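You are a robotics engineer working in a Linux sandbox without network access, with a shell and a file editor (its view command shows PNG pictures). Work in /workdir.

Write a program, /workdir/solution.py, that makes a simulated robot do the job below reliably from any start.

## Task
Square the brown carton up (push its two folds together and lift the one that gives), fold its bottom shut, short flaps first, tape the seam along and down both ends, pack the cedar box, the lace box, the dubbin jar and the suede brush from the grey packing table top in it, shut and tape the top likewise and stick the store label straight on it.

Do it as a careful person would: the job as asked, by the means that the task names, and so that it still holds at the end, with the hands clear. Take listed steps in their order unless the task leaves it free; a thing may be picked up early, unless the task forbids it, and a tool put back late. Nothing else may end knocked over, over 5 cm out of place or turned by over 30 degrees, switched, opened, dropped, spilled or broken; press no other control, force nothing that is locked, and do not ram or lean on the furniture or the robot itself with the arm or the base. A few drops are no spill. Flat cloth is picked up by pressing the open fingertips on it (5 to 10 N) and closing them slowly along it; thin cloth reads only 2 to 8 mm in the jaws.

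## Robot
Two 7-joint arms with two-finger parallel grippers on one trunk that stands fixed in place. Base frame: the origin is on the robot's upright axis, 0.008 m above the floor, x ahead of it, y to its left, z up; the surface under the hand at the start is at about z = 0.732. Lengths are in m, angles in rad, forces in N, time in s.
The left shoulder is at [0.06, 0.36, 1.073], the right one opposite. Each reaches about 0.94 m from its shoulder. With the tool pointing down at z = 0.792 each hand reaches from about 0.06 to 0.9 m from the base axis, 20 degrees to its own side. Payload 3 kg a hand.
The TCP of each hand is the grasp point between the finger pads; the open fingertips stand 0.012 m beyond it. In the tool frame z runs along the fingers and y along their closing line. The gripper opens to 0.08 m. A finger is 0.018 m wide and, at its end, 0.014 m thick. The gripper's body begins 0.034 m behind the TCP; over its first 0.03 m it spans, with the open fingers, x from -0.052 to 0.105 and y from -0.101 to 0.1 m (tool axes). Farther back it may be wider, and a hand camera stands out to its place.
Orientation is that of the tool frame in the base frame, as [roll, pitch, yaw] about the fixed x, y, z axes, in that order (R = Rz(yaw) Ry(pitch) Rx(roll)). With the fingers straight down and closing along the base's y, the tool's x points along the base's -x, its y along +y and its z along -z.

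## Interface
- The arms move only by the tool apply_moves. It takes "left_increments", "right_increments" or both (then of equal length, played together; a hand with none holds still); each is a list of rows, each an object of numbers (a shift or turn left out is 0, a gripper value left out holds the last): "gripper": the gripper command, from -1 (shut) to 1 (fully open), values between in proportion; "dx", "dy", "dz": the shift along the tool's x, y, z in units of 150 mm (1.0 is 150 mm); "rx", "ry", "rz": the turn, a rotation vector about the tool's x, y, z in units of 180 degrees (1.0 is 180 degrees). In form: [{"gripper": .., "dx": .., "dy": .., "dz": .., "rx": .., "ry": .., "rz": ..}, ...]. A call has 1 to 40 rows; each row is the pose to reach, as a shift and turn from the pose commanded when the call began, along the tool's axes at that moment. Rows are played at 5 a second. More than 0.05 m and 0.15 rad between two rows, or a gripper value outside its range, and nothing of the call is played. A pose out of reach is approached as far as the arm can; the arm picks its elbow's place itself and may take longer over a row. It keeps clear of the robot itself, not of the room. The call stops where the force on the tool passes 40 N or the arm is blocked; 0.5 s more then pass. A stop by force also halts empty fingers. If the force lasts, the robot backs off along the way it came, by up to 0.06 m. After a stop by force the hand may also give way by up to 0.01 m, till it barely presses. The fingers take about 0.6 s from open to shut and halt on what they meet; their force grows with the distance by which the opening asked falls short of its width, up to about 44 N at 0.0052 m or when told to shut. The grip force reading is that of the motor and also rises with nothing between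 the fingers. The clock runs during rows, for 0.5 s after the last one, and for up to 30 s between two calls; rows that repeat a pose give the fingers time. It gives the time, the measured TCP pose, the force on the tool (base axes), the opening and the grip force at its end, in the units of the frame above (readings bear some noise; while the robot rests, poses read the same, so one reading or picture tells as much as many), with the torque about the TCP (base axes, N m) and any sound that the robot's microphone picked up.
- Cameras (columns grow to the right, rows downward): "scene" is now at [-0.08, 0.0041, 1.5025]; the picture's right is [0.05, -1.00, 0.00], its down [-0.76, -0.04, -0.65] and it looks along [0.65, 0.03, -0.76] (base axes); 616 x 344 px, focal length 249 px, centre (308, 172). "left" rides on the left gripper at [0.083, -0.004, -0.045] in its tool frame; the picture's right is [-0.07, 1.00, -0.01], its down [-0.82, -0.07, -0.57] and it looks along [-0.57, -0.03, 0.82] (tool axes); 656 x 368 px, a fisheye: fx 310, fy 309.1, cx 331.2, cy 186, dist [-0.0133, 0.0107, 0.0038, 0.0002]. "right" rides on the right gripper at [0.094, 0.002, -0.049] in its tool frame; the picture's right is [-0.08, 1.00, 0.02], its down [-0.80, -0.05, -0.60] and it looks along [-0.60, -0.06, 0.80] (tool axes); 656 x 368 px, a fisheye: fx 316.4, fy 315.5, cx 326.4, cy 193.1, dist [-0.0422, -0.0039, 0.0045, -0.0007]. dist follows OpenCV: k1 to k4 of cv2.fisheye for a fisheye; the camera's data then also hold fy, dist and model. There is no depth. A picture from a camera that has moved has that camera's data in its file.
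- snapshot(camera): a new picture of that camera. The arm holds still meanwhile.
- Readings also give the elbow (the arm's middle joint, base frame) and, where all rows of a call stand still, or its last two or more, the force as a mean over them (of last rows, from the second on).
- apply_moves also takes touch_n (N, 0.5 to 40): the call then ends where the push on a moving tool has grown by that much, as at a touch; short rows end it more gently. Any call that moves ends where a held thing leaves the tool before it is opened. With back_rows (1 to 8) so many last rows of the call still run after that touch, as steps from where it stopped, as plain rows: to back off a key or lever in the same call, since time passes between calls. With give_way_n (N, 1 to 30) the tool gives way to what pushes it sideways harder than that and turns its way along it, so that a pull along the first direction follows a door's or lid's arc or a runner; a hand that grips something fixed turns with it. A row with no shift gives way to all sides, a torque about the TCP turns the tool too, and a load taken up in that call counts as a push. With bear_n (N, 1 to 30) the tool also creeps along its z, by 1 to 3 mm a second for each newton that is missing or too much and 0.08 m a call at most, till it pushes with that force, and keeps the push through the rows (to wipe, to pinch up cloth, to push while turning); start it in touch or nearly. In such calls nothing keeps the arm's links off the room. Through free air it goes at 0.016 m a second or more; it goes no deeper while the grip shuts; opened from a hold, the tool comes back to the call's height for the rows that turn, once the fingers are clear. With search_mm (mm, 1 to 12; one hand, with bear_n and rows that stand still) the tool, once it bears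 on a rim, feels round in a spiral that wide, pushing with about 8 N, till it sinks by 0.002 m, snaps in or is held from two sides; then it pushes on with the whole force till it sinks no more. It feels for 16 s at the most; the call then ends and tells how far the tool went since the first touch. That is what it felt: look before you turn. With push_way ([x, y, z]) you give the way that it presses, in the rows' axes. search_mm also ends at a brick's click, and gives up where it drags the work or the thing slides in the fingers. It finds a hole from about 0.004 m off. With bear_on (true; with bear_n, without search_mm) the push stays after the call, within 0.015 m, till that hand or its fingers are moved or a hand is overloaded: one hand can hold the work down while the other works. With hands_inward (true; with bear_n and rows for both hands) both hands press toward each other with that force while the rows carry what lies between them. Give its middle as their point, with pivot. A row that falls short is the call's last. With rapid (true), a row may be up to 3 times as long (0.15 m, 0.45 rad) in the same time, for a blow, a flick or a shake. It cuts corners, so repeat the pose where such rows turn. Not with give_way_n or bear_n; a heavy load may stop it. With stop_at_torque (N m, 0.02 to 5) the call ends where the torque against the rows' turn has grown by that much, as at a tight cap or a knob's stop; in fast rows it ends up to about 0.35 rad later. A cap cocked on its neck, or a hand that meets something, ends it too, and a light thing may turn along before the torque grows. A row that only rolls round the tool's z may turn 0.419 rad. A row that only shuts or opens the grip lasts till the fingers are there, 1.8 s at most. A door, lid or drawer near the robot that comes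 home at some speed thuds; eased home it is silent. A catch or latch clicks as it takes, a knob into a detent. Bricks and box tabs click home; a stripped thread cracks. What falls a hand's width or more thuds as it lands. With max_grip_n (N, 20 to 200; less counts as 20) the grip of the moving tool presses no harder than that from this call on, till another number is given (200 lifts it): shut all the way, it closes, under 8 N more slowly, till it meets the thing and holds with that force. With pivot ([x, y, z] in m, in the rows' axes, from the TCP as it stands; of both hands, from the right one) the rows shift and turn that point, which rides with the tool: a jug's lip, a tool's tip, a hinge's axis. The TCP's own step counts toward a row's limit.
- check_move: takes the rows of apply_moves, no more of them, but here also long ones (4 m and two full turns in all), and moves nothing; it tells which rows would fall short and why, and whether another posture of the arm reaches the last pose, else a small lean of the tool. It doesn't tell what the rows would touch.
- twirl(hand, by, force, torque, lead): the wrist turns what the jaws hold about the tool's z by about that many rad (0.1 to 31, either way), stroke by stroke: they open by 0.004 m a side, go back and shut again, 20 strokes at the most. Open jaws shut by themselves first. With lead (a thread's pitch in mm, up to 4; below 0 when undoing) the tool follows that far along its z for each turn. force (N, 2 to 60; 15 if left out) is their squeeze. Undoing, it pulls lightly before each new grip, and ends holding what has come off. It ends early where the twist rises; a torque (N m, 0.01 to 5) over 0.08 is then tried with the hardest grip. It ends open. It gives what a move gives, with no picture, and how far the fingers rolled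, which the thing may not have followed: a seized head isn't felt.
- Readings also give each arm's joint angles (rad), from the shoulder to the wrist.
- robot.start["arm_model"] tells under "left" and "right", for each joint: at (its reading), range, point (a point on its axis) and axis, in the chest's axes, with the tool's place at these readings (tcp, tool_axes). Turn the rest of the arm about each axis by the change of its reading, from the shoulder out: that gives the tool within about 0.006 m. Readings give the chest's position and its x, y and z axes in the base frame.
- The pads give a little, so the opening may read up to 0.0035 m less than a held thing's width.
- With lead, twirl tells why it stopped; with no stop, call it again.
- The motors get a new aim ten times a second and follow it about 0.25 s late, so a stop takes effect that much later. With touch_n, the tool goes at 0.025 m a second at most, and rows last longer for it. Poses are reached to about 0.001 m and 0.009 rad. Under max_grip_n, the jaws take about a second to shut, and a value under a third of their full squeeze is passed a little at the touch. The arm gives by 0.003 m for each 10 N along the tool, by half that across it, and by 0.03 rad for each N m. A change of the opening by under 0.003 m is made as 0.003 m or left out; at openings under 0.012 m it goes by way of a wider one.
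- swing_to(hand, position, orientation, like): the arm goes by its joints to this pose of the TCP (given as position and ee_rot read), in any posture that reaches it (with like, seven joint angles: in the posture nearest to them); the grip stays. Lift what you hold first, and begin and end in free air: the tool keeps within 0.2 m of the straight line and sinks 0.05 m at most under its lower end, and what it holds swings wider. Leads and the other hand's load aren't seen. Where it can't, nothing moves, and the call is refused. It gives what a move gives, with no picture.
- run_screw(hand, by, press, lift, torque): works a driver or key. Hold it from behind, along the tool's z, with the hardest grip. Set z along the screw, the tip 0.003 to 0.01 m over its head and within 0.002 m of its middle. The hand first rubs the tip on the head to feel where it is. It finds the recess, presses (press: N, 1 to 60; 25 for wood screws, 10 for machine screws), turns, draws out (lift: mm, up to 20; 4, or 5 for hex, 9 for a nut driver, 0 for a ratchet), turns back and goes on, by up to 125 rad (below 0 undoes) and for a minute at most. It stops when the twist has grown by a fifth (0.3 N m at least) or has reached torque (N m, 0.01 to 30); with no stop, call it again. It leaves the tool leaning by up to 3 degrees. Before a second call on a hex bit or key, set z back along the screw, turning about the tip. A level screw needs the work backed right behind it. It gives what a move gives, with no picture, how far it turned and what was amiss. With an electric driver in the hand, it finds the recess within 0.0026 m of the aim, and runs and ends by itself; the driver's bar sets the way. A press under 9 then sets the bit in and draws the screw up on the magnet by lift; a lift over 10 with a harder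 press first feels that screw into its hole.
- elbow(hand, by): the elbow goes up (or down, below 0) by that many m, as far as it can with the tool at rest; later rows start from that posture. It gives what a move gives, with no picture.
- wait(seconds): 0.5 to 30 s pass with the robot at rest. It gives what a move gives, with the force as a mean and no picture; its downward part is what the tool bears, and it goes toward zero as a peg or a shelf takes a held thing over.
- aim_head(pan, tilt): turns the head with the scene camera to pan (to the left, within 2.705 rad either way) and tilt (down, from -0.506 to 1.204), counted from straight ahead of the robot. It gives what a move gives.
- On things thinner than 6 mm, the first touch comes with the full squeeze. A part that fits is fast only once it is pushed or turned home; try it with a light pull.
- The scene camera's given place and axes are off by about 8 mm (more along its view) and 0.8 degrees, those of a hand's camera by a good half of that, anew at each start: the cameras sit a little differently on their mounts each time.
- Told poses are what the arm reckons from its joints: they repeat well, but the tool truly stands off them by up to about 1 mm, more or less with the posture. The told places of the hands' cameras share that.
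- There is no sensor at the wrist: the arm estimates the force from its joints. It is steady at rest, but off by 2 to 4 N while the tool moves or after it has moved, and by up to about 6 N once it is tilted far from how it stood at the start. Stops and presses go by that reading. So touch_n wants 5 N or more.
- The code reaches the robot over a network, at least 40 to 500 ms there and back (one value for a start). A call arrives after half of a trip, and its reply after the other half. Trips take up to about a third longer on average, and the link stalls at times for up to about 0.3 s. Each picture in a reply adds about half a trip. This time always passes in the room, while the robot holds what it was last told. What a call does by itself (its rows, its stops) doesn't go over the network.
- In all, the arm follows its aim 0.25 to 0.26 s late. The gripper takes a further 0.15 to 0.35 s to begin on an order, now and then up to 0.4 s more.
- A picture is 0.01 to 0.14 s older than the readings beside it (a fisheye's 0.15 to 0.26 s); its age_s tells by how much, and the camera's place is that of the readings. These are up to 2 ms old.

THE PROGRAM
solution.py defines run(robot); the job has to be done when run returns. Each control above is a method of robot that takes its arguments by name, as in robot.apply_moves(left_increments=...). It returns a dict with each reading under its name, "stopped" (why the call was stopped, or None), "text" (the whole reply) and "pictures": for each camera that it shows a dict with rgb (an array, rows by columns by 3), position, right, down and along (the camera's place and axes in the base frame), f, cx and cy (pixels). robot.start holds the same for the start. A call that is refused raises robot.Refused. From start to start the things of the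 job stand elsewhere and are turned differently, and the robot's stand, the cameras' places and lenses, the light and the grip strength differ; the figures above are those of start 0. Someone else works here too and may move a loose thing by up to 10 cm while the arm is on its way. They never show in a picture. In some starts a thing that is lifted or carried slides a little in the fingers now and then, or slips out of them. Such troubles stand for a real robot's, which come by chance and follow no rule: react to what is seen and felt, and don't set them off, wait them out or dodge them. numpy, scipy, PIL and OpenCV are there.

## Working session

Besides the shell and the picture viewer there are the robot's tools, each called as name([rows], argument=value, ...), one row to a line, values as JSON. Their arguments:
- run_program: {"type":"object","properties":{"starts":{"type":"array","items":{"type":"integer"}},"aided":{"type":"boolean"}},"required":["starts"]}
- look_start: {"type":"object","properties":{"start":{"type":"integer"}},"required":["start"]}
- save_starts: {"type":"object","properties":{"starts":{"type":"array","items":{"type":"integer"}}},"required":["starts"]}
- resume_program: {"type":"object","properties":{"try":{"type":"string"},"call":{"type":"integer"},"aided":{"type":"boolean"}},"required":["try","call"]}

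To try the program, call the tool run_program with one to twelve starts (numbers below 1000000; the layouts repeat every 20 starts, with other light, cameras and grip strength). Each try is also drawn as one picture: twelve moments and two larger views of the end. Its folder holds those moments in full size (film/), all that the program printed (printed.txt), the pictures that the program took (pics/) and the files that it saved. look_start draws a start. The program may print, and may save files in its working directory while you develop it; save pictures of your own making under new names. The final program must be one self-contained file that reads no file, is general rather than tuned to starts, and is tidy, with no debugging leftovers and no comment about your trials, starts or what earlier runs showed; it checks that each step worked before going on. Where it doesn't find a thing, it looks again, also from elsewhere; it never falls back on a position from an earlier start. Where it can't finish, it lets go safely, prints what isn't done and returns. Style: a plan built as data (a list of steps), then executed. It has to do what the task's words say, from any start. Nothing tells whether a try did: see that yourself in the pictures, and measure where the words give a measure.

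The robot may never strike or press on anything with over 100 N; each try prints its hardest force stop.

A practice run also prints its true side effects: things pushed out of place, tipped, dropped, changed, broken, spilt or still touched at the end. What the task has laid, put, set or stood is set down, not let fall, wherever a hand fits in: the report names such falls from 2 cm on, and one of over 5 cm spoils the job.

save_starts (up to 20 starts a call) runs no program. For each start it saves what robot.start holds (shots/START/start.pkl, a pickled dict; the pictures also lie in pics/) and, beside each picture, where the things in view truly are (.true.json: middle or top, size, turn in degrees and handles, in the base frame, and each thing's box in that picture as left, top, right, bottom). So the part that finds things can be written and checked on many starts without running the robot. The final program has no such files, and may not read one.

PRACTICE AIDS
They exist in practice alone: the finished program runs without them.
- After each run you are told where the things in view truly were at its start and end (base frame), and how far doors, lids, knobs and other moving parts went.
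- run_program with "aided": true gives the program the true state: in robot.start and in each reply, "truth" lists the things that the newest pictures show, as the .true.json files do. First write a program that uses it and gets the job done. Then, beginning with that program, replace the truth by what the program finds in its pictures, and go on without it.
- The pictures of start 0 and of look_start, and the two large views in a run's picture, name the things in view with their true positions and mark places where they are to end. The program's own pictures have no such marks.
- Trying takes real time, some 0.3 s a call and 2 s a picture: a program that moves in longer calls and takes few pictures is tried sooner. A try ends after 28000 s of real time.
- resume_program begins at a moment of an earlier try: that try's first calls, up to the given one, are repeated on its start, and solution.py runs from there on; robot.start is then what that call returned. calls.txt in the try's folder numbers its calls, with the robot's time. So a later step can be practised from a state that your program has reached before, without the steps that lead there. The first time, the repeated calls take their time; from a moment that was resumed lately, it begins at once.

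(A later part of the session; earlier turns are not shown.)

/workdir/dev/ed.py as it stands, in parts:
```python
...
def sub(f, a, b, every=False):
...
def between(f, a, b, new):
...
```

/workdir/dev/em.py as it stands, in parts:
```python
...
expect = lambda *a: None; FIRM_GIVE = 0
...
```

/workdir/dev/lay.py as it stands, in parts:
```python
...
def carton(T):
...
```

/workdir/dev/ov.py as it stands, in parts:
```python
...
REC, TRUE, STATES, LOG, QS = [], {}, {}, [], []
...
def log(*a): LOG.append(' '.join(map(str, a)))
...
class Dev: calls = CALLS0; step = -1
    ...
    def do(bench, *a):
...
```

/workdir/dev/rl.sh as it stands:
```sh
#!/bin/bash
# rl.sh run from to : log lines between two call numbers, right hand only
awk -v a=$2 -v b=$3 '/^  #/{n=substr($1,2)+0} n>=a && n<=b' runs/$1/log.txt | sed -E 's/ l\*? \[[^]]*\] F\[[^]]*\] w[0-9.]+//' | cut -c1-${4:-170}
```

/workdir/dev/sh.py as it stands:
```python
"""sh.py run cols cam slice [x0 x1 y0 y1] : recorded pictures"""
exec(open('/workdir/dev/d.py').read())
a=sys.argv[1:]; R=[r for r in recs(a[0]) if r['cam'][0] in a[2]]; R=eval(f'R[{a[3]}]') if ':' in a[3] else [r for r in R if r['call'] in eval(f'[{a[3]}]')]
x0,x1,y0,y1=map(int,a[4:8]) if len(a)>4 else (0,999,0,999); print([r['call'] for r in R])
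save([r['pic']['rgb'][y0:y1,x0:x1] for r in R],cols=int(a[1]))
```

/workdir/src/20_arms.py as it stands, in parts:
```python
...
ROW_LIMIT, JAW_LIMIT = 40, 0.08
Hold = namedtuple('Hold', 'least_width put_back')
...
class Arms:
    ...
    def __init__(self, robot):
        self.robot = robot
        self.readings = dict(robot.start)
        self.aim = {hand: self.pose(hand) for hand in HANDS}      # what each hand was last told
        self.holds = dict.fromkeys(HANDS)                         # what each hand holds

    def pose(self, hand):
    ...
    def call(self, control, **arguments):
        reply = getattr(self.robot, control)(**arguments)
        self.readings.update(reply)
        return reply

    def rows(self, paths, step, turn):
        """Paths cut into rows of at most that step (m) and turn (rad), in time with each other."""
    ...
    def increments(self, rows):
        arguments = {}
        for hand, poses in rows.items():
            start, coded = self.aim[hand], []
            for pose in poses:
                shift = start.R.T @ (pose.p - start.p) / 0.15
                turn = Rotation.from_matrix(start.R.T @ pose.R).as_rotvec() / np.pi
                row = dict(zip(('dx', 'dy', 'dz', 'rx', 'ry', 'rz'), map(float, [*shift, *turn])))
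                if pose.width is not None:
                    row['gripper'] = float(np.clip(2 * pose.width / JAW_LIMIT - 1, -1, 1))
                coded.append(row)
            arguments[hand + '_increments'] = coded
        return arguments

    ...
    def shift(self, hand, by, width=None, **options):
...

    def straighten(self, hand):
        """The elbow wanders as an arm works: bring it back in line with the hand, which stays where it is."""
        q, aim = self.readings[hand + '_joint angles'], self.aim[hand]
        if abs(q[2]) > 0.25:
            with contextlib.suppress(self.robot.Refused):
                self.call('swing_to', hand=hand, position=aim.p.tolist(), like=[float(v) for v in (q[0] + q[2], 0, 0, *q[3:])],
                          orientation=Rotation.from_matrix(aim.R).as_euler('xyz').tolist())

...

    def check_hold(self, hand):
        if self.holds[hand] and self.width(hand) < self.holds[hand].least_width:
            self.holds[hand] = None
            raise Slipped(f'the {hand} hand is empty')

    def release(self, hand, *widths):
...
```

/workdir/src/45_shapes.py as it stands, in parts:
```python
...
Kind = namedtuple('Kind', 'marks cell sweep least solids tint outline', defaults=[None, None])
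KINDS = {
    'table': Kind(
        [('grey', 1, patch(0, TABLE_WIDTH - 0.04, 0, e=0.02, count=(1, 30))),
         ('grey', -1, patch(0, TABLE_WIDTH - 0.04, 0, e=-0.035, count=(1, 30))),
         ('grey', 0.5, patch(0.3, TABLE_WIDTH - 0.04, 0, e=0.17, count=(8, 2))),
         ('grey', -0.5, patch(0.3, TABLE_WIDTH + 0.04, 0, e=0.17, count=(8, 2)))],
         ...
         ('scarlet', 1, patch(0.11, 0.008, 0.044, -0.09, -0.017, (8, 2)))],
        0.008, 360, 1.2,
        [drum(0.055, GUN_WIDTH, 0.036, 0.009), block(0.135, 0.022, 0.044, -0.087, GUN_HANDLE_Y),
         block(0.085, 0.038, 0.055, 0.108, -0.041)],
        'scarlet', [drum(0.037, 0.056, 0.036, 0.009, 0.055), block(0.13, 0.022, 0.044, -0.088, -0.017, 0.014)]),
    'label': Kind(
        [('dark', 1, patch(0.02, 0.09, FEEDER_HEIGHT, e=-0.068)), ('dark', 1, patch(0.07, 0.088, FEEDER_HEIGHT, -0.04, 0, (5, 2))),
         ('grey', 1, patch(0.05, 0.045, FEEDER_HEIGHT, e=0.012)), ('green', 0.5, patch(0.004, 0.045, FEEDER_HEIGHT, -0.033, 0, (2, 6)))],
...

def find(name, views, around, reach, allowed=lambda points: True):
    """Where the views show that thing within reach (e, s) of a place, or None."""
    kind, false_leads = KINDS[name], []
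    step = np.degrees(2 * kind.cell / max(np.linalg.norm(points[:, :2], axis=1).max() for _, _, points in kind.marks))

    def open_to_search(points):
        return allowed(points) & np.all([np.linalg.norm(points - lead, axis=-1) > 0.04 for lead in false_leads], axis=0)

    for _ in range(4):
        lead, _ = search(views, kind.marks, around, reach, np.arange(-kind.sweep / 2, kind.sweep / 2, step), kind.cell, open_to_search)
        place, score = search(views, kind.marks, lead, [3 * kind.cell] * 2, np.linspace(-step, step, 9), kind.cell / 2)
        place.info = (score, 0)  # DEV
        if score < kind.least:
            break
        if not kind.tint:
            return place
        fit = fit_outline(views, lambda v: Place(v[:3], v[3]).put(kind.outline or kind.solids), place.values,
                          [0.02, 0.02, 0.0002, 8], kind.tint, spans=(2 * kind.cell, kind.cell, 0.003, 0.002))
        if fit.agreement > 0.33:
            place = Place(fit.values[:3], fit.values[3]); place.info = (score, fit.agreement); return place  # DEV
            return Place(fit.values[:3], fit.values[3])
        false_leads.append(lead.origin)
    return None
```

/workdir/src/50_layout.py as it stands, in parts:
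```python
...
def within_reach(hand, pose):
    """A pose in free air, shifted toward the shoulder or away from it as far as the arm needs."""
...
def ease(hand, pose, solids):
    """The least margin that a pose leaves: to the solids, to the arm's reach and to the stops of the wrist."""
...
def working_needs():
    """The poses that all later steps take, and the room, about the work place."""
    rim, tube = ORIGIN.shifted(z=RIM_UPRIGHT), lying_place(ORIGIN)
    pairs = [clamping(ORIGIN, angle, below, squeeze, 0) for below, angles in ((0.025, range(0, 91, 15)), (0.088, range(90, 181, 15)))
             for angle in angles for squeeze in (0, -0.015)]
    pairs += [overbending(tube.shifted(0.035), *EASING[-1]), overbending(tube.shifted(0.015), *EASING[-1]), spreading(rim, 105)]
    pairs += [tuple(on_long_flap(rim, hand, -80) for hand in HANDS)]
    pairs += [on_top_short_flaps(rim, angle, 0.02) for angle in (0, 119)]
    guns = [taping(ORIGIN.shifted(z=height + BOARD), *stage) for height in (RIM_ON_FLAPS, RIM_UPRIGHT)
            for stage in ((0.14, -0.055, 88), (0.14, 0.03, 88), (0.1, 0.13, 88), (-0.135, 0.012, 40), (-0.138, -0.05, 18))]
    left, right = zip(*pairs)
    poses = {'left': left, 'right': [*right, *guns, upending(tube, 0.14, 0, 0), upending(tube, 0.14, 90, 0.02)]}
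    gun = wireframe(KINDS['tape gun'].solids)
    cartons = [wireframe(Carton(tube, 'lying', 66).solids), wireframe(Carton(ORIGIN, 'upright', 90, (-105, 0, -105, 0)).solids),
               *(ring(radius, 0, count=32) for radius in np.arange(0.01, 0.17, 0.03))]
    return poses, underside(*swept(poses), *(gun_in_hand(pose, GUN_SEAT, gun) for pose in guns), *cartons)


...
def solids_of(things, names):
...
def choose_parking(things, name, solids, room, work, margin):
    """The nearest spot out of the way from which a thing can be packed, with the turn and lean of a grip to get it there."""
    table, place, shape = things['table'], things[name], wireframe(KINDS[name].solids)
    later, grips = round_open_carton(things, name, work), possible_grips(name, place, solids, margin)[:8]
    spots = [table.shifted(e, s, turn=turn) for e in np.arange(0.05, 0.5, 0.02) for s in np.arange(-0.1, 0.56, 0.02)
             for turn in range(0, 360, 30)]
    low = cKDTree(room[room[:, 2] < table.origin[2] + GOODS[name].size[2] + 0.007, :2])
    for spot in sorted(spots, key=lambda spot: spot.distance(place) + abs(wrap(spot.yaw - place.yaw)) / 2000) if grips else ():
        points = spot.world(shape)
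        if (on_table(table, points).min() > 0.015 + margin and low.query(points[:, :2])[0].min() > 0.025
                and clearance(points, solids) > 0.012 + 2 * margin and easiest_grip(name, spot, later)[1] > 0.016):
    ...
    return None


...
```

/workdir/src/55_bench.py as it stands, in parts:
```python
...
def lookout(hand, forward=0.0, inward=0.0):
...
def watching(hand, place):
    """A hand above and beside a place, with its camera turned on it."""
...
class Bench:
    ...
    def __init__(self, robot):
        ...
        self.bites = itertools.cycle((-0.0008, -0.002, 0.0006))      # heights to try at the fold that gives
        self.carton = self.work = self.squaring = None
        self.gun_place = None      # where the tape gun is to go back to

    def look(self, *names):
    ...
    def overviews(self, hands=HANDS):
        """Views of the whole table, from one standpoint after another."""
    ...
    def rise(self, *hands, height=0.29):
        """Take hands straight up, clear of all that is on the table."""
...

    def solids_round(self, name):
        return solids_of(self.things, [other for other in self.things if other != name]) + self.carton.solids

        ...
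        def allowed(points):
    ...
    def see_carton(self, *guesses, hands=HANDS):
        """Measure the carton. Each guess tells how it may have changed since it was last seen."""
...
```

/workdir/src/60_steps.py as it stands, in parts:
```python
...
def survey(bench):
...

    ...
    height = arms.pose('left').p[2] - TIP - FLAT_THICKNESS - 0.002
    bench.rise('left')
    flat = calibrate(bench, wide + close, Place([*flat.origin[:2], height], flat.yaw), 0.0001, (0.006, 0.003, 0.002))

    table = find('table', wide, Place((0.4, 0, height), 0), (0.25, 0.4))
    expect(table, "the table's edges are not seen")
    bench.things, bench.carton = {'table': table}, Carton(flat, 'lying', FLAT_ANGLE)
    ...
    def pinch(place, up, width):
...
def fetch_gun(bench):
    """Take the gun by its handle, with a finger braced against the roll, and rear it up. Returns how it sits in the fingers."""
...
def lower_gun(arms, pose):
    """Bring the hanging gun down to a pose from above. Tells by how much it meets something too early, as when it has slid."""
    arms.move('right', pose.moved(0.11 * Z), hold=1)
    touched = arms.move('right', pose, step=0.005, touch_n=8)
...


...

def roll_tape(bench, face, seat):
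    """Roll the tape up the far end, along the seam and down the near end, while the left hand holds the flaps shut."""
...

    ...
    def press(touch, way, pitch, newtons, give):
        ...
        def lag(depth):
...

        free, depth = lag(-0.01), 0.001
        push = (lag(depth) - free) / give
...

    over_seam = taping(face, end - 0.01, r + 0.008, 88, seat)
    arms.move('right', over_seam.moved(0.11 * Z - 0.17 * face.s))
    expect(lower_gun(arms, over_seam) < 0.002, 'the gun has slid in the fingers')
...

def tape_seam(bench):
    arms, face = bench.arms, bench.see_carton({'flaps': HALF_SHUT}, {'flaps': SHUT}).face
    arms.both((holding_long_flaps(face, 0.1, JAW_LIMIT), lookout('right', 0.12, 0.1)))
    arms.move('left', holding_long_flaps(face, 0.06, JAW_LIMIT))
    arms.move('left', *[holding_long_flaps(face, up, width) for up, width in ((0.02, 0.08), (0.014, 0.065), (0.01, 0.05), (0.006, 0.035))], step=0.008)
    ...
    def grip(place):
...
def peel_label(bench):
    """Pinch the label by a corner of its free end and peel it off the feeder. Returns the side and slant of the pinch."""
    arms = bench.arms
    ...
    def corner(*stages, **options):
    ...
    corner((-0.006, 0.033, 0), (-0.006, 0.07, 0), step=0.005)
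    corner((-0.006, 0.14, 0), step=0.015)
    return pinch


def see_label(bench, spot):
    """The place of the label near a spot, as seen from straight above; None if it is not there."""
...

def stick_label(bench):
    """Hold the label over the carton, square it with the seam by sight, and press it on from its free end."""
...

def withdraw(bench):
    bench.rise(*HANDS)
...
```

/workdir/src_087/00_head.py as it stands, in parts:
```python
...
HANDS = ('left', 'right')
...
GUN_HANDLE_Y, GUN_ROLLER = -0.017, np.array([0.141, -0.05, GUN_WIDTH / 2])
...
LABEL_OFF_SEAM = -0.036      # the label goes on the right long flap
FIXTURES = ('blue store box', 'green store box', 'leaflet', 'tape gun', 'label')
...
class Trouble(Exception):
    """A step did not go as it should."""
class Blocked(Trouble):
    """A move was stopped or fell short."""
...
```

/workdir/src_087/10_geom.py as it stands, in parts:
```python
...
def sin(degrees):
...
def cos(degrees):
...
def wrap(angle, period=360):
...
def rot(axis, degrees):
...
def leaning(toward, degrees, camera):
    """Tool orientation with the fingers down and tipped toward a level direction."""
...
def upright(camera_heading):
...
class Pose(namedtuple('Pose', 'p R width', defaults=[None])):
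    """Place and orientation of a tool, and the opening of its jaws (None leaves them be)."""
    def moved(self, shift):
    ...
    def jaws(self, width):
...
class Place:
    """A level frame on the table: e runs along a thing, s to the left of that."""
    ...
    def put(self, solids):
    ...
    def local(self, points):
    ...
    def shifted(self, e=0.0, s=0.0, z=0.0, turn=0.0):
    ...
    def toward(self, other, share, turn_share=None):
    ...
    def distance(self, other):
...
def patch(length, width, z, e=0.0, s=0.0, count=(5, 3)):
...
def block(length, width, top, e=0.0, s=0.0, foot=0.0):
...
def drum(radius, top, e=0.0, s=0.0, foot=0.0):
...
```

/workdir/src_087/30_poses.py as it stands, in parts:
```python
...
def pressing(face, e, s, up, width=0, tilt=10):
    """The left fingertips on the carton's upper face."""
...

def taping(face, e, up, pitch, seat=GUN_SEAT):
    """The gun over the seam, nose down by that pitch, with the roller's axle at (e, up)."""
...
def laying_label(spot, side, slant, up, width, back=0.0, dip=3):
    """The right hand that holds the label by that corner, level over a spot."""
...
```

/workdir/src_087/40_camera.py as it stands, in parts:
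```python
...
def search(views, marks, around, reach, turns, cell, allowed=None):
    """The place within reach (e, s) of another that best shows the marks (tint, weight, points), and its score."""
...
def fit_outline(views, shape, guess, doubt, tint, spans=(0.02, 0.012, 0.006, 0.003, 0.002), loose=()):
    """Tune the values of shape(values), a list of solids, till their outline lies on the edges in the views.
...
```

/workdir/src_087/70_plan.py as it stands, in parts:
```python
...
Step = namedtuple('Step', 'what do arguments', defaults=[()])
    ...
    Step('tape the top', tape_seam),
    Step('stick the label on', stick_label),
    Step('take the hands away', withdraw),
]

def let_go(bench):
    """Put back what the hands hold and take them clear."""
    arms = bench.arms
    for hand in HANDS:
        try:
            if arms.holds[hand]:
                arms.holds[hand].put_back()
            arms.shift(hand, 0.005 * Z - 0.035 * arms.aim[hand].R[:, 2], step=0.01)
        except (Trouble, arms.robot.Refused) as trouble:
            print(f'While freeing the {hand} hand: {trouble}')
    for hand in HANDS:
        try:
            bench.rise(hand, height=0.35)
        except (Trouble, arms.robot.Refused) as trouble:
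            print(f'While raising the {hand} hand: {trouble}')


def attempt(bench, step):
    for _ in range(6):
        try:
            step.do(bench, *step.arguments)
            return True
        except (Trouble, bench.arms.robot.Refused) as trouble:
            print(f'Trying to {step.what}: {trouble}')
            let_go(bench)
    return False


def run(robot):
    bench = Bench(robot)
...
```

View /tmp/a.png

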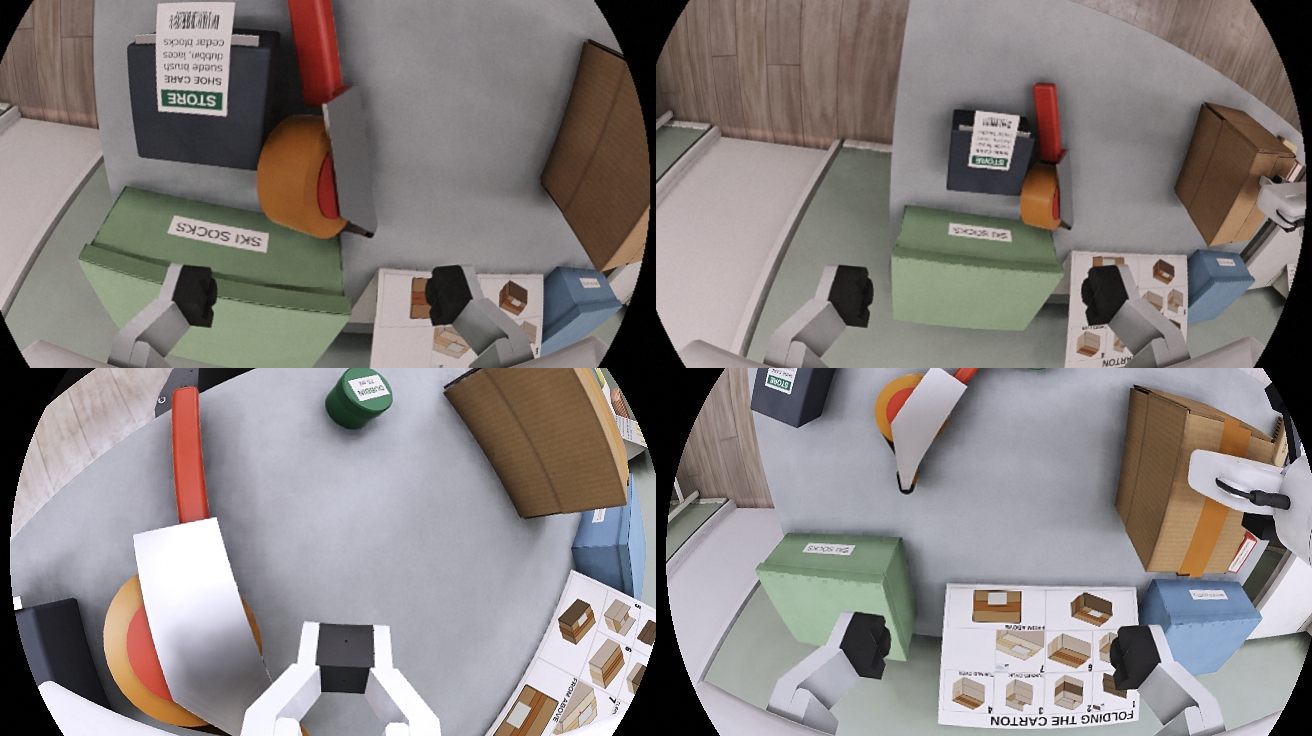

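```bash
cd /workdir && cp -r src src_088 && grep -H "^FIND tape gun \[" runs/0[678]*/log.txt | grep -v 088_start115 | sed -E 's/runs\/(.*)\/log.txt:FIND tape gun \[[^]]*\] \[([^]]*)\](.*)/\2 \1 \3/' | sort -n | head -14; cat build.py; cat dev/ed.py; cat dev/x1.py 2>/dev/null | head -20; ls dev
```

```text
1.22 0.35 084_start114  [ 7. 53.]
1.23 0.35 084_start114  [-2. 24.]
1.25 0.35 084_start114  [-1. 36.]
1.25 0.35 084_start114  [-2. 21.]
1.26 0.36 084_start114  [-4. 13.]
1.27 0.33 084_start114  [-4.  8.]
1.29 0.36 084_start114  [-2. 17.]
1.4  0.37 084_start111  [-4.  8.]
1.73 0.52 088_start114  [1. 1.]
2.15 0.99 088_start114  [1. 0.]
2.38 0.71 086_start103  [-0. -0.]
2.39 0.82 086_start103  [0. 0.]
2.46 0.84 075_start117  [-2.  0.]
2.48 0.87 083_start117  [-2. -0.]
"""build.py [run first] [last] : dev build (optionally resuming at step `first` of a run);  build.py final"""
import os, sys, glob, re, pickle, base64
src = ''.join(open(f).read() for f in sorted(glob.glob('/workdir/src/*.py'))); a = sys.argv[1:]
if a == ['final']:
    src = ''.join(l for l in src.splitlines(True) if '# DEV' not in l)
else:
    calls, state, first = 0, None, 0
    if a and not a[0].isdigit():
        first = int(a[1]); calls, st = pickle.load(open(glob.glob(f'/workdir/runs/{a[0]}/states.pkl')[0], 'rb'))[first]; state = base64.b64encode(pickle.dumps(st)).decode(); print('resume', a[0], 'call', calls); a = a[2:]
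    names = re.findall(r'^def (\w+)', open('/workdir/src/60_steps.py').read(), re.M)
    src += f'\nCALLS0, STATE, FIRST, LAST, STEPNAMES = {calls}, {state!r}, {first}, {int(a[0]) if a else 99}, {names}\n' + open('/workdir/dev/ov.py').read()
if os.environ.get('EXP'): src += open(os.environ['EXP']).read() + "\nSTEPNAMES.append('exp'); PLAN = (PLAN if LAST < 99 else []) + [wrapped(98, Step('exp', exp))]\n"
compile(src, 's', 'exec'); open('/workdir/solution.py', 'w').write(src)

import glob
def _f(f): return glob.glob(f'/workdir/src/{f}*')[0] if f[:2].isdigit() else f
def sub(f, a, b, every=False):
    f = _f(f); s = open(f).read(); assert s.count(a) == 1 or every and s.count(a), (f, a, s.count(a)); open(f, 'w').write(s.replace(a, b))
def between(f, a, b, new):
    f = _f(f); s = open(f).read(); i = s.index(a); j = s.index(b, i + 1) if b else len(s); open(f, 'w').write(s[:i] + new + s[j:])

def exp(bench):
    arms = bench.arms
    def show(t):
        bench.look('scene'); g = TRUE['red tape gun']; o = arms.readings; p = arms.pose('right')
        print(t, 'tilt', g['tilt'], 'in hand', p.R.T @ (g['centre'] - p.p), 'grip', o['right_grasp_force'], 'F', arms.force('right'), 'M tool', p.R.T @ o['right_moment'])
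    for k in range(2):
        pick_up(bench, 'right', 'tape gun', lambda place: holding_gun(place.origin, place.axes.T).jaws(0.05), (0.2, 0.1), (0.015, 0.03), 200)
        show('gripped'); arms.shift('right', 0.03 * Z, step=0.005); show('3cm'); arms.shift('right', 0.08 * Z, step=0.01); show('11cm')
        arms.shift('right', 0.15 * Z); show('26cm')
        set_down(bench, 'right', bench.carried['right'], 0.1)
cam.py
col.py
d.py
e1.py
e10.py
e11.py
e12.py
e13.py
e14.py
e15.py
e16.py
e17.py
e18.py
e19.py
e2.py
e20.py
e21.py
e22.py
e23.py
e24.py
e25.py
e26.py
e27.py
e28.py
e29.py
e2b.py
e3.py
e30.py
e31.py
e32.py
e33.py
e34.py
e35.py
e36.py
e37.py
e38.py
e39.py
e4.py
e40.py
e41.py
e5.py
e6.py
e7.py
e8.py
e9.py
ed.py
em.py
flip.py
h1.py
k1.py
k10.py
k2.py
k3.py
k4.py
k5.py
k6.py
k7.py
k8.py
k9.py
kin.py
lay.py
lg.sh
lib0.py
m.py
m1.py
m2.py
m3.py
m4.py
m5.py
mv.py
ov.py
p1.py
q1.py
rec.py
rl.sh
sh.py
sq.py
tg.py
tp.py
tr.py
v1.py
v2.py
v3.py
vk.py
w2.py
where.py
x1.py
x2.py
x3.py
x5.py
x6.py
x7.py
```

```bash
cd /workdir && cat > /tmp/e.py <<'EOF'
exec(open('/workdir/dev/ed.py').read())
# arms
sub('20', '''        reply = getattr(self.robot, control)(**arguments)
        self.readings''', '''        try:
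            reply = getattr(self.robot, control)(**arguments)
        except self.robot.Refused as refusal:
            raise Blocked(refusal) from None
        self.readings''')
sub('20', '''                    row['gripper'] = float(np.clip(2 * pose.width / JAW_LIMIT - 1, -1, 1))''',
 '''                    row['gripper'] = -1.0 if self.holds[hand] else float(np.clip(2 * pose.width / JAW_LIMIT - 1, -1, 1))''')
sub('20', "# what each hand holds", "# what each hand holds; only release() opens it")
between('20', '    def straighten(self', '    def check_hold', '''    def repose(self, hand, joints):
        """Bring an arm into the posture nearest to these joint angles (rad), if it can, with the hand where it is."""
        aim = self.aim[hand]
        with contextlib.suppress(Blocked):
            self.call('swing_to', hand=hand, position=aim.p.tolist(), like=[float(angle) for angle in joints],
                      orientation=Rotation.from_matrix(aim.R).as_euler('xyz').tolist())

    def straighten(self, hand):
        """The elbow wanders as an arm works: bring it back in line with the hand."""
        joints = self.readings[hand + '_joint angles']
        if abs(joints[2]) > 0.25:
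            self.repose(hand, (joints[0] + joints[2], 0, 0, *joints[3:]))

    def back_off(self, hand):
        self.shift(hand, 0.005 * Z - 0.035 * self.aim[hand].R[:, 2], step=0.01)

    def shut(self, hand, force=200):
        """Shut the jaws, and tell how wide they stay."""
        opening = self.width(hand)
        self.holds[hand] = Hold(0, lambda: self.release(hand, opening))
        self.shift(hand, 0, width=0, hold=4, max_grip_n=force)
        return self.width(hand)

    def pinch_flap(self, hand):
        expect(self.shut(hand) > 0.001, 'the flap is not between the fingers')
        self.holds[hand] = self.holds[hand]._replace(least_width=0.001)

    def put_back(self, hand):
        if self.holds[hand]:
            self.holds[hand].put_back()

''')
sub('55', '''    def solids_round(self, name):''', '''    def park(self, hand):
        """Take an empty hand to its own side, and the arm into an easy posture."""
        if not self.arms.holds[hand]:
            try:
                self.arms.move(hand, lookout(hand))
            finally:
                self.arms.repose(hand, (0, 0, 0, 2.3, 0, 0.9, 0))

    def solids_round(self, name):''')
sub('55', "        self.carton = self.work = self.squaring = None\n", "        self.carton = self.work = self.squaring = self.label_pinch = self.label_spot = None\n")
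between('70', 'def let_go(bench)', 'def run(robot)', '''def let_go(bench):
    """Take the empty hands clear, then put back what is held. Tells whether all of that worked."""
    arms, worked = bench.arms, True
    empty = [hand for hand in HANDS if not arms.holds[hand]]
    moves = (arms.put_back, arms.back_off, functools.partial(bench.rise, height=0.35), bench.park)
    for move, hand in (*itertools.product(moves, empty), *itertools.product(moves, set(HANDS) - set(empty))):
        try:
            move(hand)
        except Trouble as trouble:
            print(f'While freeing the {hand} hand: {trouble}')
            worked = False
    return worked


def attempt(bench, step):
    for _ in range(6):
        try:
            step.do(bench, *step.arguments)
            return True
        except Trouble as trouble:
            print(f'Trying to {step.what}: {trouble}')
        if not any(let_go(bench) for _ in range(4)):
            break
    return False


''')
sub('70', "    Step('stick the label on', stick_label),\n", "    Step('lay the label on', lay_label),\n    Step('press the label down', press_label),\n")

# finding: the outline is also tried where the thing is expected
between('45', 'def find(name, views', None, '''def find(name, views, around, reach, allowed=lambda points: True):
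    """Where the views show that thing within reach (e, s) of a place, or None."""
    kind, false_leads = KINDS[name], []
    step = np.degrees(2 * kind.cell / max(np.linalg.norm(points[:, :2], axis=1).max() for _, _, points in kind.marks))

    def open_to_search(points):
        return allowed(points) & np.all([np.linalg.norm(points - lead, axis=-1) > 0.04 for lead in false_leads], axis=0)

    for _ in range(4):
        lead, _ = search(views, kind.marks, around, reach, np.arange(-kind.sweep / 2, kind.sweep / 2, step), kind.cell, open_to_search)
        place, score = search(views, kind.marks, lead, [3 * kind.cell] * 2, np.linspace(-step, step, 9), kind.cell / 2)
        place.info = (score, 0)  # DEV
        if score < kind.least:
            break
        if not kind.tint:
            return place
        fit = max((fit_thing(kind, views, guess) for guess in (place, around)
                   if guess.distance(place) < 0.05 and abs(wrap(guess.yaw - place.yaw)) < 20), key=lambda fit: fit.agreement)
        if fit.agreement > 0.33:
            fit.values.info = (score, fit.agreement)  # DEV
            return fit.values
        false_leads.append(lead.origin)
    return None


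''')
sub('45', 'def find(name, views', '''def fit_thing(kind, views, guess, height_doubt=0.0002):
    """The place near a guess at which a thing of that kind lies best on the edges in the views."""
    fit = fit_outline(views, lambda v: Place(v[:3], v[3]).put(kind.outline or kind.solids), guess.values,
                      [0.02, 0.02, height_doubt, 8], kind.tint, spans=(2 * kind.cell, kind.cell, 0.003, 0.002))
    return fit._replace(values=Place(fit.values[:3], fit.values[3]))


def find(name, views''')
sub('45', "        0.008, 360, 1.2,\n        [drum(0.055", "        0.008, 360, 1.9,\n        [drum(0.055")
sub('45', "    'label': Kind(\n", """    'fallen gun': Kind(
        [('scarlet', 1, patch(0.085, 0.008, 0.035, -0.102, count=(8, 2))), ('scarlet', -1, patch(0.085, 0.08, 0.035, -0.11, count=(8, 2))),
         ('scarlet', -0.5, patch(0.01, 0.008, 0.035, -0.18, count=(2, 2))), ('orange', 1, patch(0.06, 0.14, 0.055, 0.036, count=(3, 11)))],
        0.008, 360, 0.8, [block(0.1, 0.025, 0.043, -0.103, foot=0.015)], 'scarlet'),
    'label': Kind(
""")

# parking and stowing
sub('50', '''    for spot in sorted(spots, key=lambda spot: spot.distance(place) + abs(wrap(spot.yaw - place.yaw)) / 2000) if grips else ():
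''', '''    spots.sort(key=lambda spot: (work.local(spot.origin)[1] < 0, spot.distance(place) + abs(wrap(spot.yaw - place.yaw)) / 2000))
    for spot in spots if grips else ():
''')
sub('60', '''    bench.rise('left')
    place = bench.see_carton(hands=['right']).place
''', '''    bench.rise('left')
    if bench.carton.place.local(arms.aim['left'].p)[1] < 0.1:
        arms.move('left', watching('left', bench.carton.place))
    place = bench.see_carton(hands=['right']).place
''')

# taping
between('60', '        free, depth = lag(-0.01), 0.001', '    over_seam =', '''        free, depth, opening = lag(-0.01), 0.001, arms.width('right')
        push = (lag(depth) - free) / give
        for _ in range(3):
            depth += (newtons - push) * give + 0.001 * (push < 2)
            push = (lag(depth) - free) / give
            grip_gives = arms.width('right') > opening + 0.0006
            if push > 0.8 * newtons or grip_gives:
                break
        return depth

''')
sub('60', "arms.move('right', pose.moved(0.11 * Z), hold=1)", "arms.move('right', pose.moved(0.135 * Z), hold=1)")
sub('60', "over_seam.moved(0.11 * Z - 0.17 * face.s)", "over_seam.moved(0.135 * Z - 0.17 * face.s)")
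sub('50', "(0.1, 0.13, 88)", "(0.1, 0.155, 88)")
sub('30', 'def taping(face', '''def at_handle_end(place, side, roll, e=-0.135, up=0.031, lean=0):
    """The right hand on the end of the handle of a gun that lies along a place, with its camera toward the nose (side 1) or away."""
    return Pose(place(e, 0, up), rot(place.e, roll) @ leaning(place.e, lean, side * place.e), 0.05)


def taping(face''')
sub('60', 'def roll_tape(bench', '''def see_fallen_gun(bench):
    """The place of a fallen gun by its handle, and its proper place too if it lies right side up."""
    for views in bench.overviews(['right']):
        place = find('fallen gun', views, bench.gun_place.toward(bench.work, 0.3), (0.3, 0.3))
        if place:
            break
    expect(place, 'the tape gun is nowhere to be seen')
    views = []
    for side in (-1, 1):
        above = place(-0.05, 0, 0.28) + 0.08 * (side * Y - X)
        bench.arms.move('right', within_reach('right', Pose(above, upright(180), JAW_LIMIT)), hold=1)
        views += bench.look('right')
    place = find('fallen gun', views, place, (0.22, 0.04)) or place
    log('FALLEN', place.values, place.info, *[(f.values.values, f.agreement) for f in [fit_thing(KINDS['fallen gun'], views, place, 0.015)]], TRUE.get('red tape gun'))  # DEV
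    return fit_thing(KINDS['fallen gun'], views, place, 0.015).values, bench.find('tape gun', views, near=place)


def swing_gun(bench, place, way):
    """Lift a fallen gun by the end of its handle till it hangs, and lay it down in its place: as it lay (way 1) or over (-1)."""
    arms, home, solids = bench.arms, bench.gun_place.shifted(s=GUN_HANDLE_Y), bench.solids_round('tape gun')

    def margin(*poses):
        return min(0.01, *(ease('right', pose, solids) for pose in poses))

    def follow(*poses):
        arms.move('right', *[within_reach('right', pose) for pose in poses], step=0.015)

    side, roll = max(itertools.product((-1, 1), (0, 20, -20)),
                     key=lambda grip: margin(at_handle_end(place, *grip), at_handle_end(home, way * grip[0], 0, up=0.1)))
    arms.move('right', within_reach('right', at_handle_end(place, side, roll, up=0.28)), at_handle_end(place, side, roll, up=0.1))
    arms.move('right', at_handle_end(place, side, roll), step=0.005, touch_n=10)
    width = arms.shut('right')
    expect(0.015 < width < 0.04, 'the fingers do not get hold of the tape gun')
    follow(*[at_handle_end(place, side, roll * cos(angle), 0.015 - 0.15 * cos(angle), 0.031 + 0.36 * sin(angle)) for angle in range(15, 91, 15)])

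    side *= way
    follow(at_handle_end(home, side, 0, 0.05, 0.39, 35), at_handle_end(home, side, 0, 0.05, 0.32, 35))
    arms.move('right', arms.aim['right'].moved(-0.07 * Z), step=0.003, touch_n=7)
    length = home.local(arms.pose('right').p)[2]
    # A gun that was on edge is held across its flanks, so it is set down aslant to tip onto one of them.
    on_edge = width > 0.026
    roll = on_edge * max((50, -50), key=lambda roll: margin(at_handle_end(home, side, roll, up=0.07)))
    follow(*[at_handle_end(home, side, 0, 0.05 - length * sin(angle), length * cos(angle), 35 - 0.9 * angle) for angle in range(10, 61, 10)],
           at_handle_end(home, side, roll, up=0.08))
    arms.move('right', at_handle_end(home, side, roll, up=0.07 if on_edge else 0.033), step=0.004, touch_n=10)
    arms.release('right', 0.05)
    arms.back_off('right')
    bench.rise('right')


def recover_gun(bench):
    """Bring a gun that has slipped from the fingers back to about its place, right side up."""
    for _ in range(4):
        fallen, place = see_fallen_gun(bench)
        if place and place.distance(bench.gun_place) < 0.04 and abs(wrap(place.yaw - bench.gun_place.yaw)) < 20:
            return
        swing_gun(bench, fallen, 1 if place else -1)
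    raise Trouble('the tape gun does not lie as it should')


def roll_tape(bench''')
sub('60', '''def tape_seam(bench):
''', '''def tape_seam(bench):
    if bench.gun_place:
        recover_gun(bench)
''')

# label
sub('60', ''' and peel it off the feeder. Returns the side and slant of the pinch."""''', ''' and peel it off the feeder."""''')
sub('60', '''    corner((-0.006, 0.14, 0), step=0.015)
    return pinch
''', '''    bench.label_pinch, arms.holds['right'] = pinch, Hold(0, lambda: None)      # a peeled label cannot be put back
    corner((-0.006, 0.14, 0), step=0.015)
''')
between('60', 'def stick_label(bench)', 'def withdraw', '''def lay_label(bench):
    """Hold the label over the carton, square it with the seam by sight, and tack its free end down."""
    arms, face = bench.arms, bench.see_carton().face
    if not arms.holds['right']:
        arms.move('right', lookout('right', 0.12, 0.1))
        if bench.label_spot and see_label(bench, bench.label_spot):
            return
        arms.move('left', watching('left', bench.carton.place))
        peel_label(bench)
    (side, slant), fixtures = bench.label_pinch, solids_of(bench.things, FIXTURES)

    def margin(spot):
        return min(0.015, *(ease('right', laying_label(spot, side, slant, 0.021, 0, 0.01, dip), fixtures) for dip in (3, -8)))

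    def lay(*stage, dip=3, **options):
        arms.move('right', laying_label(aim, side, slant, *stage, dip=dip), **options)

    bench.label_spot = spot = aim = max((face.shifted(e, LABEL_OFF_SEAM) for e in (0, -0.025, 0.025, -0.05, 0.05)), key=margin)
    lay(0.11, 0, 0.1, step=0.03, turn=0.12)
    for _ in range(2):
        lay(0.03, 0, dip=-8, step=0.015, hold=2)
        label = see_label(bench, spot.shifted(z=0.03))
        if not label and arms.width('right') < 0.0001:
            arms.release('right', 0.014)
        expect(label, 'the label is not seen in the fingers')
        aim = Place(spot(*label.local(aim.origin)[:2]), aim.yaw + spot.yaw - label.yaw)
    lay(0.021, 0, step=0.004)
    arms.shift('left', 0.14 * spot.s)
    arms.move('left', pressing(spot, 0.032 * side, 0.116, 0.1), pressing(spot, 0.032 * side, 0.007, 0.028))
    arms.move('left', pressing(spot, 0.032 * side, 0.007, -0.004), step=0.004, hold=2)
    arms.holds['right'] = None
    lay(0.021, 0.014, hold=3)
    lay(0.021, 0.014, 0.02, step=0.004)
    lay(0.05, 0.014, 0.03, step=0.008)
    lay(0.1, 0.014, 0.1)
    arms.move('left', pressing(spot, 0.032 * side, 0.007, 0.03), step=0.005)


def press_label(bench):
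    """Press the label on from the end that is tacked down."""
    arms, spot, side = bench.arms, bench.label_spot, bench.label_pinch[0]
    arms.move('left', pressing(spot, 0.032 * side, 0, 0.04))
    arms.move('left', *[pressing(spot, e * side, 0, up) for e in (0.01, -0.012, -0.034) for up in (0.023, -0.004, -0.004, -0.004, 0.023)],
              step=0.005)
    bench.rise(*HANDS)
    arms.move('right', lookout('right'))
    label = see_label(bench, spot)
    expect(label and abs(label.yaw - spot.yaw) < 4, 'the label does not lie straight on the carton')


''')
EOF
python3 /tmp/e.py && python3 build.py && sed -n 1,200p dev/em.py | grep -n "replace\|def \|stub" | head -40
```

```text
4:exec(compile(SRC.replace('push > 0.8 * newtons', 'True'), 'src', 'exec'))
7:STEPNAMES = re.findall(r'^def (\w+)', open('/workdir/src/60_steps.py').read(), re.M)
8:def cross(a, b): return a[:, [1, 2, 0]] * b[:, [2, 0, 1]] - a[:, [2, 0, 1]] * b[:, [1, 2, 0]]
11:    def __init__(s, h):
15:    def fk(s, q):
20:    def ik(s, p, R, q, it=4, like=None):
37:    def __init__(s):
40:    def start(s):
44:    def line(s):
48:    def note(s, line, err, kind='row'): s.rows.append(dict(step=s.step, line=line, kind=kind, q=dict(s.q), aim=dict(s.aim), P=dict(s.P), w=dict(s.w), err=err))
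49:    def apply_moves(s, **kw):
61:    def swing_to(s, hand, position, orientation, like):
64:def _shut(self, hand, force=200):
66:def _see(self, *guesses, hands=HANDS):
67:    c = self.carton._replace(**(guesses or [{}])[0]); self.watch(c.place, hands); self.carton = c._replace(place=NOISE(c)); return self.carton
68:def NOISE(c): return c.place
69:def _see_label(bench, spot):
73:def seen_in_carton(bench, name):
75:def _find(self, name, views, near=None): self.things[name] = near or self.things[name]; return self.things[name]
78:def world(k):
81:def play(b, steps):
89:def margins(rows, h):
91:def report(rows, thr=8):
99:def worst(rows, h):
102:def show(rows):
106:def note(s, line, err, kind='row'):
111:def world(k): b = _world(k); b.arms.robot.bench = b; b.arms.robot.rows.clear(); return b
113:def clashes(rows, thr=0.004):
130:def links(r, h):
133:def selfdist(rows, thr=0.235):
```

```bash
cd /workdir && cat > dev/x8.py <<'EOF'

def exp(bench):
    arms = bench.arms; face = bench.carton.face
    def show(t):
        bench.look('scene', 'right'); g = TRUE['red tape gun']; print(t, g['centre'], g['yaw'], 'tilt', g['tilt'], '@', Dev.calls); log('SHOW', t, g['centre'], g['yaw'], g['tilt'])
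    let_go(bench); show('start')
    for up, side in DROPS:
        try:
            seat = fetch_gun(bench); arms.shift('right', up * Z)
            arms.holds['right'] = None
            arms.move('right', arms.aim['right'].moved(side * Y + 0.05 * Z).jaws(0.03), arms.aim['right'].moved(2 * side * Y + 0.1 * Z).jaws(0), step=0.02, hold=2)
            let_go(bench); show('dropped')
            for k in range(3):
                try: recover_gun(bench); break
                except Trouble as t: print('  trouble', str(t)[:80]); log('FAIL', t); let_go(bench)
            show('recovered')
        except Trouble as t: print('TROUBLE', str(t)[:80]); log('FAIL', t); let_go(bench); return
DROPS = [(0.02, 0), (0.06, 0.02), (0.1, 0.04), (0.04, -0.01), (0.12, 0)]
EOF
EXP=dev/x8.py python3 build.py 088_start119 8
```

```text
resume 088_start119 call 156
```

resume_program(try="088_start119", call=156, aided=true)

```text
start 119: the program ran to its end; ended at 450 s after 111 calls; force stops 1, the hardest at 40 N; side effects: none; picture: runs/089_start119/film.png
truly, at the start (base frame, m): brown carton middle [0.515, -0.057, 0.733], turned -128.0 degrees; cedar box middle [0.574, 0.293, 0.749], turned -7.0 degrees; brown carton inside top [0.48, -0.029, 0.81], turned -128.0 degrees; lace box middle [0.488, 0.208, 0.744], turned 69.0 degrees; dubbin jar middle [0.722, 0.308, 0.753], turned -48.0 degrees; suede brush middle [0.718, 0.129, 0.747], turned 91.0 degrees; store label middle [0.46, -0.544, 0.806], turned -97.0 degrees; brown carton left bottom flap middle [0.47, 0.023, 0.739], turned to 0.0 degrees (shut 90.0, open 0.0); brown carton front bottom flap middle [0.445, -0.002, 0.733], turned to 0.0 degrees (shut 90.0, open 0.0); brown carton left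 wall middle [0.537, -0.029, 0.739], turned to 2.0 degrees (shut 90.0, open 0.0); leaflet middle [0.89, -0.165, 0.864], turned -91.0 degrees; brown carton left top flap middle [0.603, -0.082, 0.739], turned to 0.0 degrees (shut 90.0, open 0.0); brown carton front top flap middle [0.585, -0.112, 0.733], turned to 0.0 degrees (shut 90.0, open 0.0); brown carton back top flap middle [0.492, -0.229, 0.742], turned to 0.0 degrees (shut 90.0, open 0.0); red tape gun middle [0.474, -0.357, 0.76], turned -14.0 degrees; brown carton back wall middle [0.422, -0.174, 0.742], turned to 178.0 degrees (shut 90.0, open 0.0)
truly, at the end (base frame, m): brown carton middle [0.514, -0.008, 0.858], turned 3.0 degrees; cedar box middle [0.603, 0.317, 0.749], turned -75.0 degrees; brown carton inside top [0.51, 0.068, 0.902], turned 3.0 degrees; lace box middle [0.452, 0.375, 0.744], turned 76.0 degrees; dubbin jar middle [0.722, 0.308, 0.753], turned -48.0 degrees; suede brush middle [0.755, 0.177, 0.747], turned 136.0 degrees; store label middle [0.46, -0.544, 0.806], turned -97.0 degrees; label feeder middle [0.497, -0.548, 0.769], turned -97.0 degrees; brown carton back bottom flap middle [0.514, 0.119, 0.936], turned to 43.8 degrees (shut 90.0, open 0.0); red tape gun middle [0.651, -0.397, 0.78], turned -174.0 degrees
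truly, parts that move: brown carton left bottom flap turns from 90 (shut) to 0 (open) degrees: 0 at the start, 0 to 96.2 on the way, 88.7 at the end; brown carton front bottom flap turns from 90 (shut) to 0 (open) degrees: 0 at the start, -2.4 to 90.3 on the way, 52.6 at the end; brown carton left wall turns from 90 (shut) to 0 (open) degrees: 2 at the start, 2 to 127.6 on the way, 87.5 at the end; brown carton left top flap turns from 90 (shut) to 0 (open) degrees: 0 at the start, 0 to 0 on the way, 0 at the end; brown carton front top flap turns from 90 (shut) to 0 (open) degrees: 0 at the start, 0 to 6.4 on the way, 1.5 at the end; brown carton back top flap turns from 90 (shut) to 0 (open) degrees: 0 at the start, -0.7 to 0.7 on the way, -0.1 at the end; brown carton back wall turns from 90 (shut) to 0 (open) degrees: 178 at the start, 52.4 to 178 on the way, 92.5 at the end; brown carton back bottom flap turns from 90 (shut) to 0 (open) degrees: 0 at the start, -1.8 to 86.7 on the way, 43.8 at the end
start [0.474, -0.357, 0.76] -14.0 tilt 0 @ 164
dropped [0.651, -0.397, 0.78] -174.0 tilt 90 @ 186
  trouble the fingers do not get hold of the tape gun
  trouble the fingers do not get hold of the tape gun
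  trouble stopped in row 1 (right hand): the force on the tool passed its limit at 40 N (t
recovered [0.651, -0.397, 0.78] -174.0 tilt 90 @ 248
TROUBLE the tape gun is nowhere to be seen
The carton is packed, taped and labelled.
```

```bash
cd /workdir && dev/rl.sh 089_start119 186 245 210 | grep -v " L0 " | head -60; python3 dev/sh.py 089_start119 2 r '191,192,193,194'
```

```text
  #187 t326 L1628 r* [ 0.38 -0.47  1.15] F[ 0 -1 -1] w80.0 
  #190 t329 L1636 r* [ 0.594 -0.484  1.012] F[ 0 -3  2] w80.0 
  #192 t331 L1636 r* [ 0.593 -0.324  1.011] F[ 0 -1  1] w80.0 
FALLEN [   0.633   -0.422    0.732 -163.568] (1.1131527423858643, 0.36464088397790057) (array([   0.61 ,   -0.418,    0.755, -162.814]), 0.4101123595505618) {'name': 'red tape gun', 'centre': [0.651, -0.397, 0.
FIND tape gun none
  #194 t337 L1655 r* [ 0.713 -0.369  1.031] F[0 0 2] w49.9 
  #195 t339 L1655 r* [ 0.739 -0.378  0.855] F[1 0 0] w49.9 
  #196 t342 L1656 r* [ 0.74  -0.378  0.82 ] F[1 0 2] w49.9 stopped in row 10 (right hand): the force on the tool changed by as much as was asked; the commanded pose now lies on the row's line, as far along as 
  #197 t344 L1657 r* [ 0.739 -0.378  0.819] F[ 0 -2  2] w0.0 
FAIL the fingers do not get hold of the tape gun
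  #198 t346 L2104 r [ 0.739 -0.378  0.819] F[ 0 -2  2] w0.0 
  #199 t346 L2104 r [ 0.739 -0.378  0.819] F[ 1 -1  2] w0.0 
  #200 t347 L2104 r [ 0.739 -0.378  0.819] F[ 2 -2  2] w0.0 
  #201 t349 L2104 r* [ 0.738 -0.378  0.819] F[0 0 2] w49.5 
  #202 t350 L2104 r* [ 0.735 -0.367  0.857] F[ 0 -1 -1] w49.5 
  #203 t352 L2104 r* [ 0.736 -0.367  1.082] F[-1 -2  0] w49.5 
  #204 t358 L2104 r* [ 0.445 -0.452  1.137] F[ 0 -2  0] w79.6 
  #205 t359 L2104 r* [ 0.381 -0.47   1.15 ] F[ 1 -2  1] w79.6 
  #206 t361 L2104 r [ 0.38 -0.47  1.15] F[ 0 -1  0] w79.6 
  #207 t362 L1628 r* [ 0.38 -0.47  1.15] F[ 0 -1  0] w79.6 
  #210 t364 L1636 r* [ 0.594 -0.486  1.012] F[-1 -1  0] w79.6 
  #212 t366 L1636 r* [ 0.593 -0.326  1.012] F[-2 -2  2] w79.6 
FALLEN [   0.626   -0.42     0.732 -164.384] (1.1754422187805176, 0.45604395604395603) (array([   0.61 ,   -0.418,    0.756, -162.795]), 0.39325842696629215) {'name': 'red tape gun', 'centre': [0.651, -0.397, 0
FIND tape gun none
  #214 t372 L1655 r* [ 0.713 -0.368  1.031] F[-1 -2  2] w49.5 
  #215 t375 L1655 r* [ 0.739 -0.378  0.856] F[ 0 -2  1] w49.5 
  #216 t378 L1656 r* [ 0.739 -0.378  0.819] F[0 0 1] w49.5 stopped in row 10 (right hand): the force on the tool changed by as much as was asked; the commanded pose now lies on the row's line, as far along as 
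  #217 t380 L1657 r* [ 0.739 -0.378  0.819] F[ 1 -1  3] w0.0 
FAIL the fingers do not get hold of the tape gun
  #218 t381 L2104 r [ 0.739 -0.378  0.819] F[ 2 -1  2] w0.0 
  #219 t382 L2104 r [ 0.739 -0.378  0.819] F[ 2 -1  1] w0.0 
  #220 t383 L2104 r [ 0.739 -0.378  0.819] F[ 1 -1  0] w0.0 
  #221 t385 L2104 r* [ 0.739 -0.378  0.819] F[ 0 -1  0] w49.1 
  #222 t386 L2104 r* [ 0.735 -0.367  0.856] F[ 2 -1  1] w49.1 
  #223 t388 L2104 r* [ 0.736 -0.368  1.082] F[ 1 -2  0] w49.1 
  #224 t393 L2104 r* [ 0.444 -0.452  1.137] F[ 0 -2  1] w80.0 
  #225 t395 L2104 r* [ 0.381 -0.47   1.15 ] F[-2 -2  0] w80.0 
  #226 t396 L2104 r [ 0.38  -0.469  1.15 ] F[-1 -1  1] w80.0 
  #227 t397 L1628 r* [ 0.38  -0.469  1.151] F[-1  0  1] w80.0 
  #230 t400 L1636 r* [ 0.595 -0.487  1.011] F[0 0 0] w80.0 
  #232 t402 L1636 r* [ 0.594 -0.327  1.012] F[ 0 -1  2] w80.0 
FALLEN [   0.633   -0.422    0.732 -163.48 ] (1.1293307542800903, 0.3388888888888889) (array([   0.611,   -0.417,    0.754, -163.415]), 0.42696629213483145) {'name': 'red tape gun', 'centre': [0.651, -0.397, 0.
FIND tape gun none
  #234 t408 L1655 r* [ 0.714 -0.369  1.03 ] F[-2  0  1] w49.9 
  #235 t410 L1655 r* [ 0.74  -0.379  0.855] F[ 0 -2  0] w49.9 
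  #236 t413 L1656 r* [ 0.741 -0.378  0.818] F[0 0 3] w49.9 stopped in row 10 (right hand): the force on the tool changed by as much as was asked; the commanded pose now lies on the row's line, as far along as 
  #237 t414 L1657 r* [ 0.74  -0.379  0.818] F[ 0 -2  1] w0.0 stopped in row 1 (right hand): the force on the tool passed its limit at 40 N (the readings are from after the stop); the commanded pose is now the m
FAIL stopped in row 1 (right hand): the force on the tool passed its limit at 40 N (the readings are from after the stop); the commanded pose is now the measured one
  #238 t416 L2104 r [ 0.741 -0.378  0.818] F[ 0 -2  1] w9.7 
  #239 t416 L2104 r [ 0.74  -0.379  0.819] F[ 0 -2  1] w9.7 
  #240 t417 L2104 r [ 0.74  -0.379  0.818] F[ 0 -2  1] w9.7 
  #241 t419 L2104 r* [ 0.74  -0.379  0.818] F[ 0 -2  1] w49.5 
  #242 t420 L2104 r* [ 0.737 -0.367  0.856] F[ 0 -2  1] w49.5 
  #243 t422 L2104 r* [ 0.737 -0.368  1.082] F[ 0 -3 -2] w49.5 
  #244 t428 L2104 r* [ 0.443 -0.452  1.137] F[ 1 -2  1] w79.6 
  #245 t429 L2104 r* [ 0.38  -0.47   1.149] F[ 2 -2  0] w79.6 
[191, 193]
```

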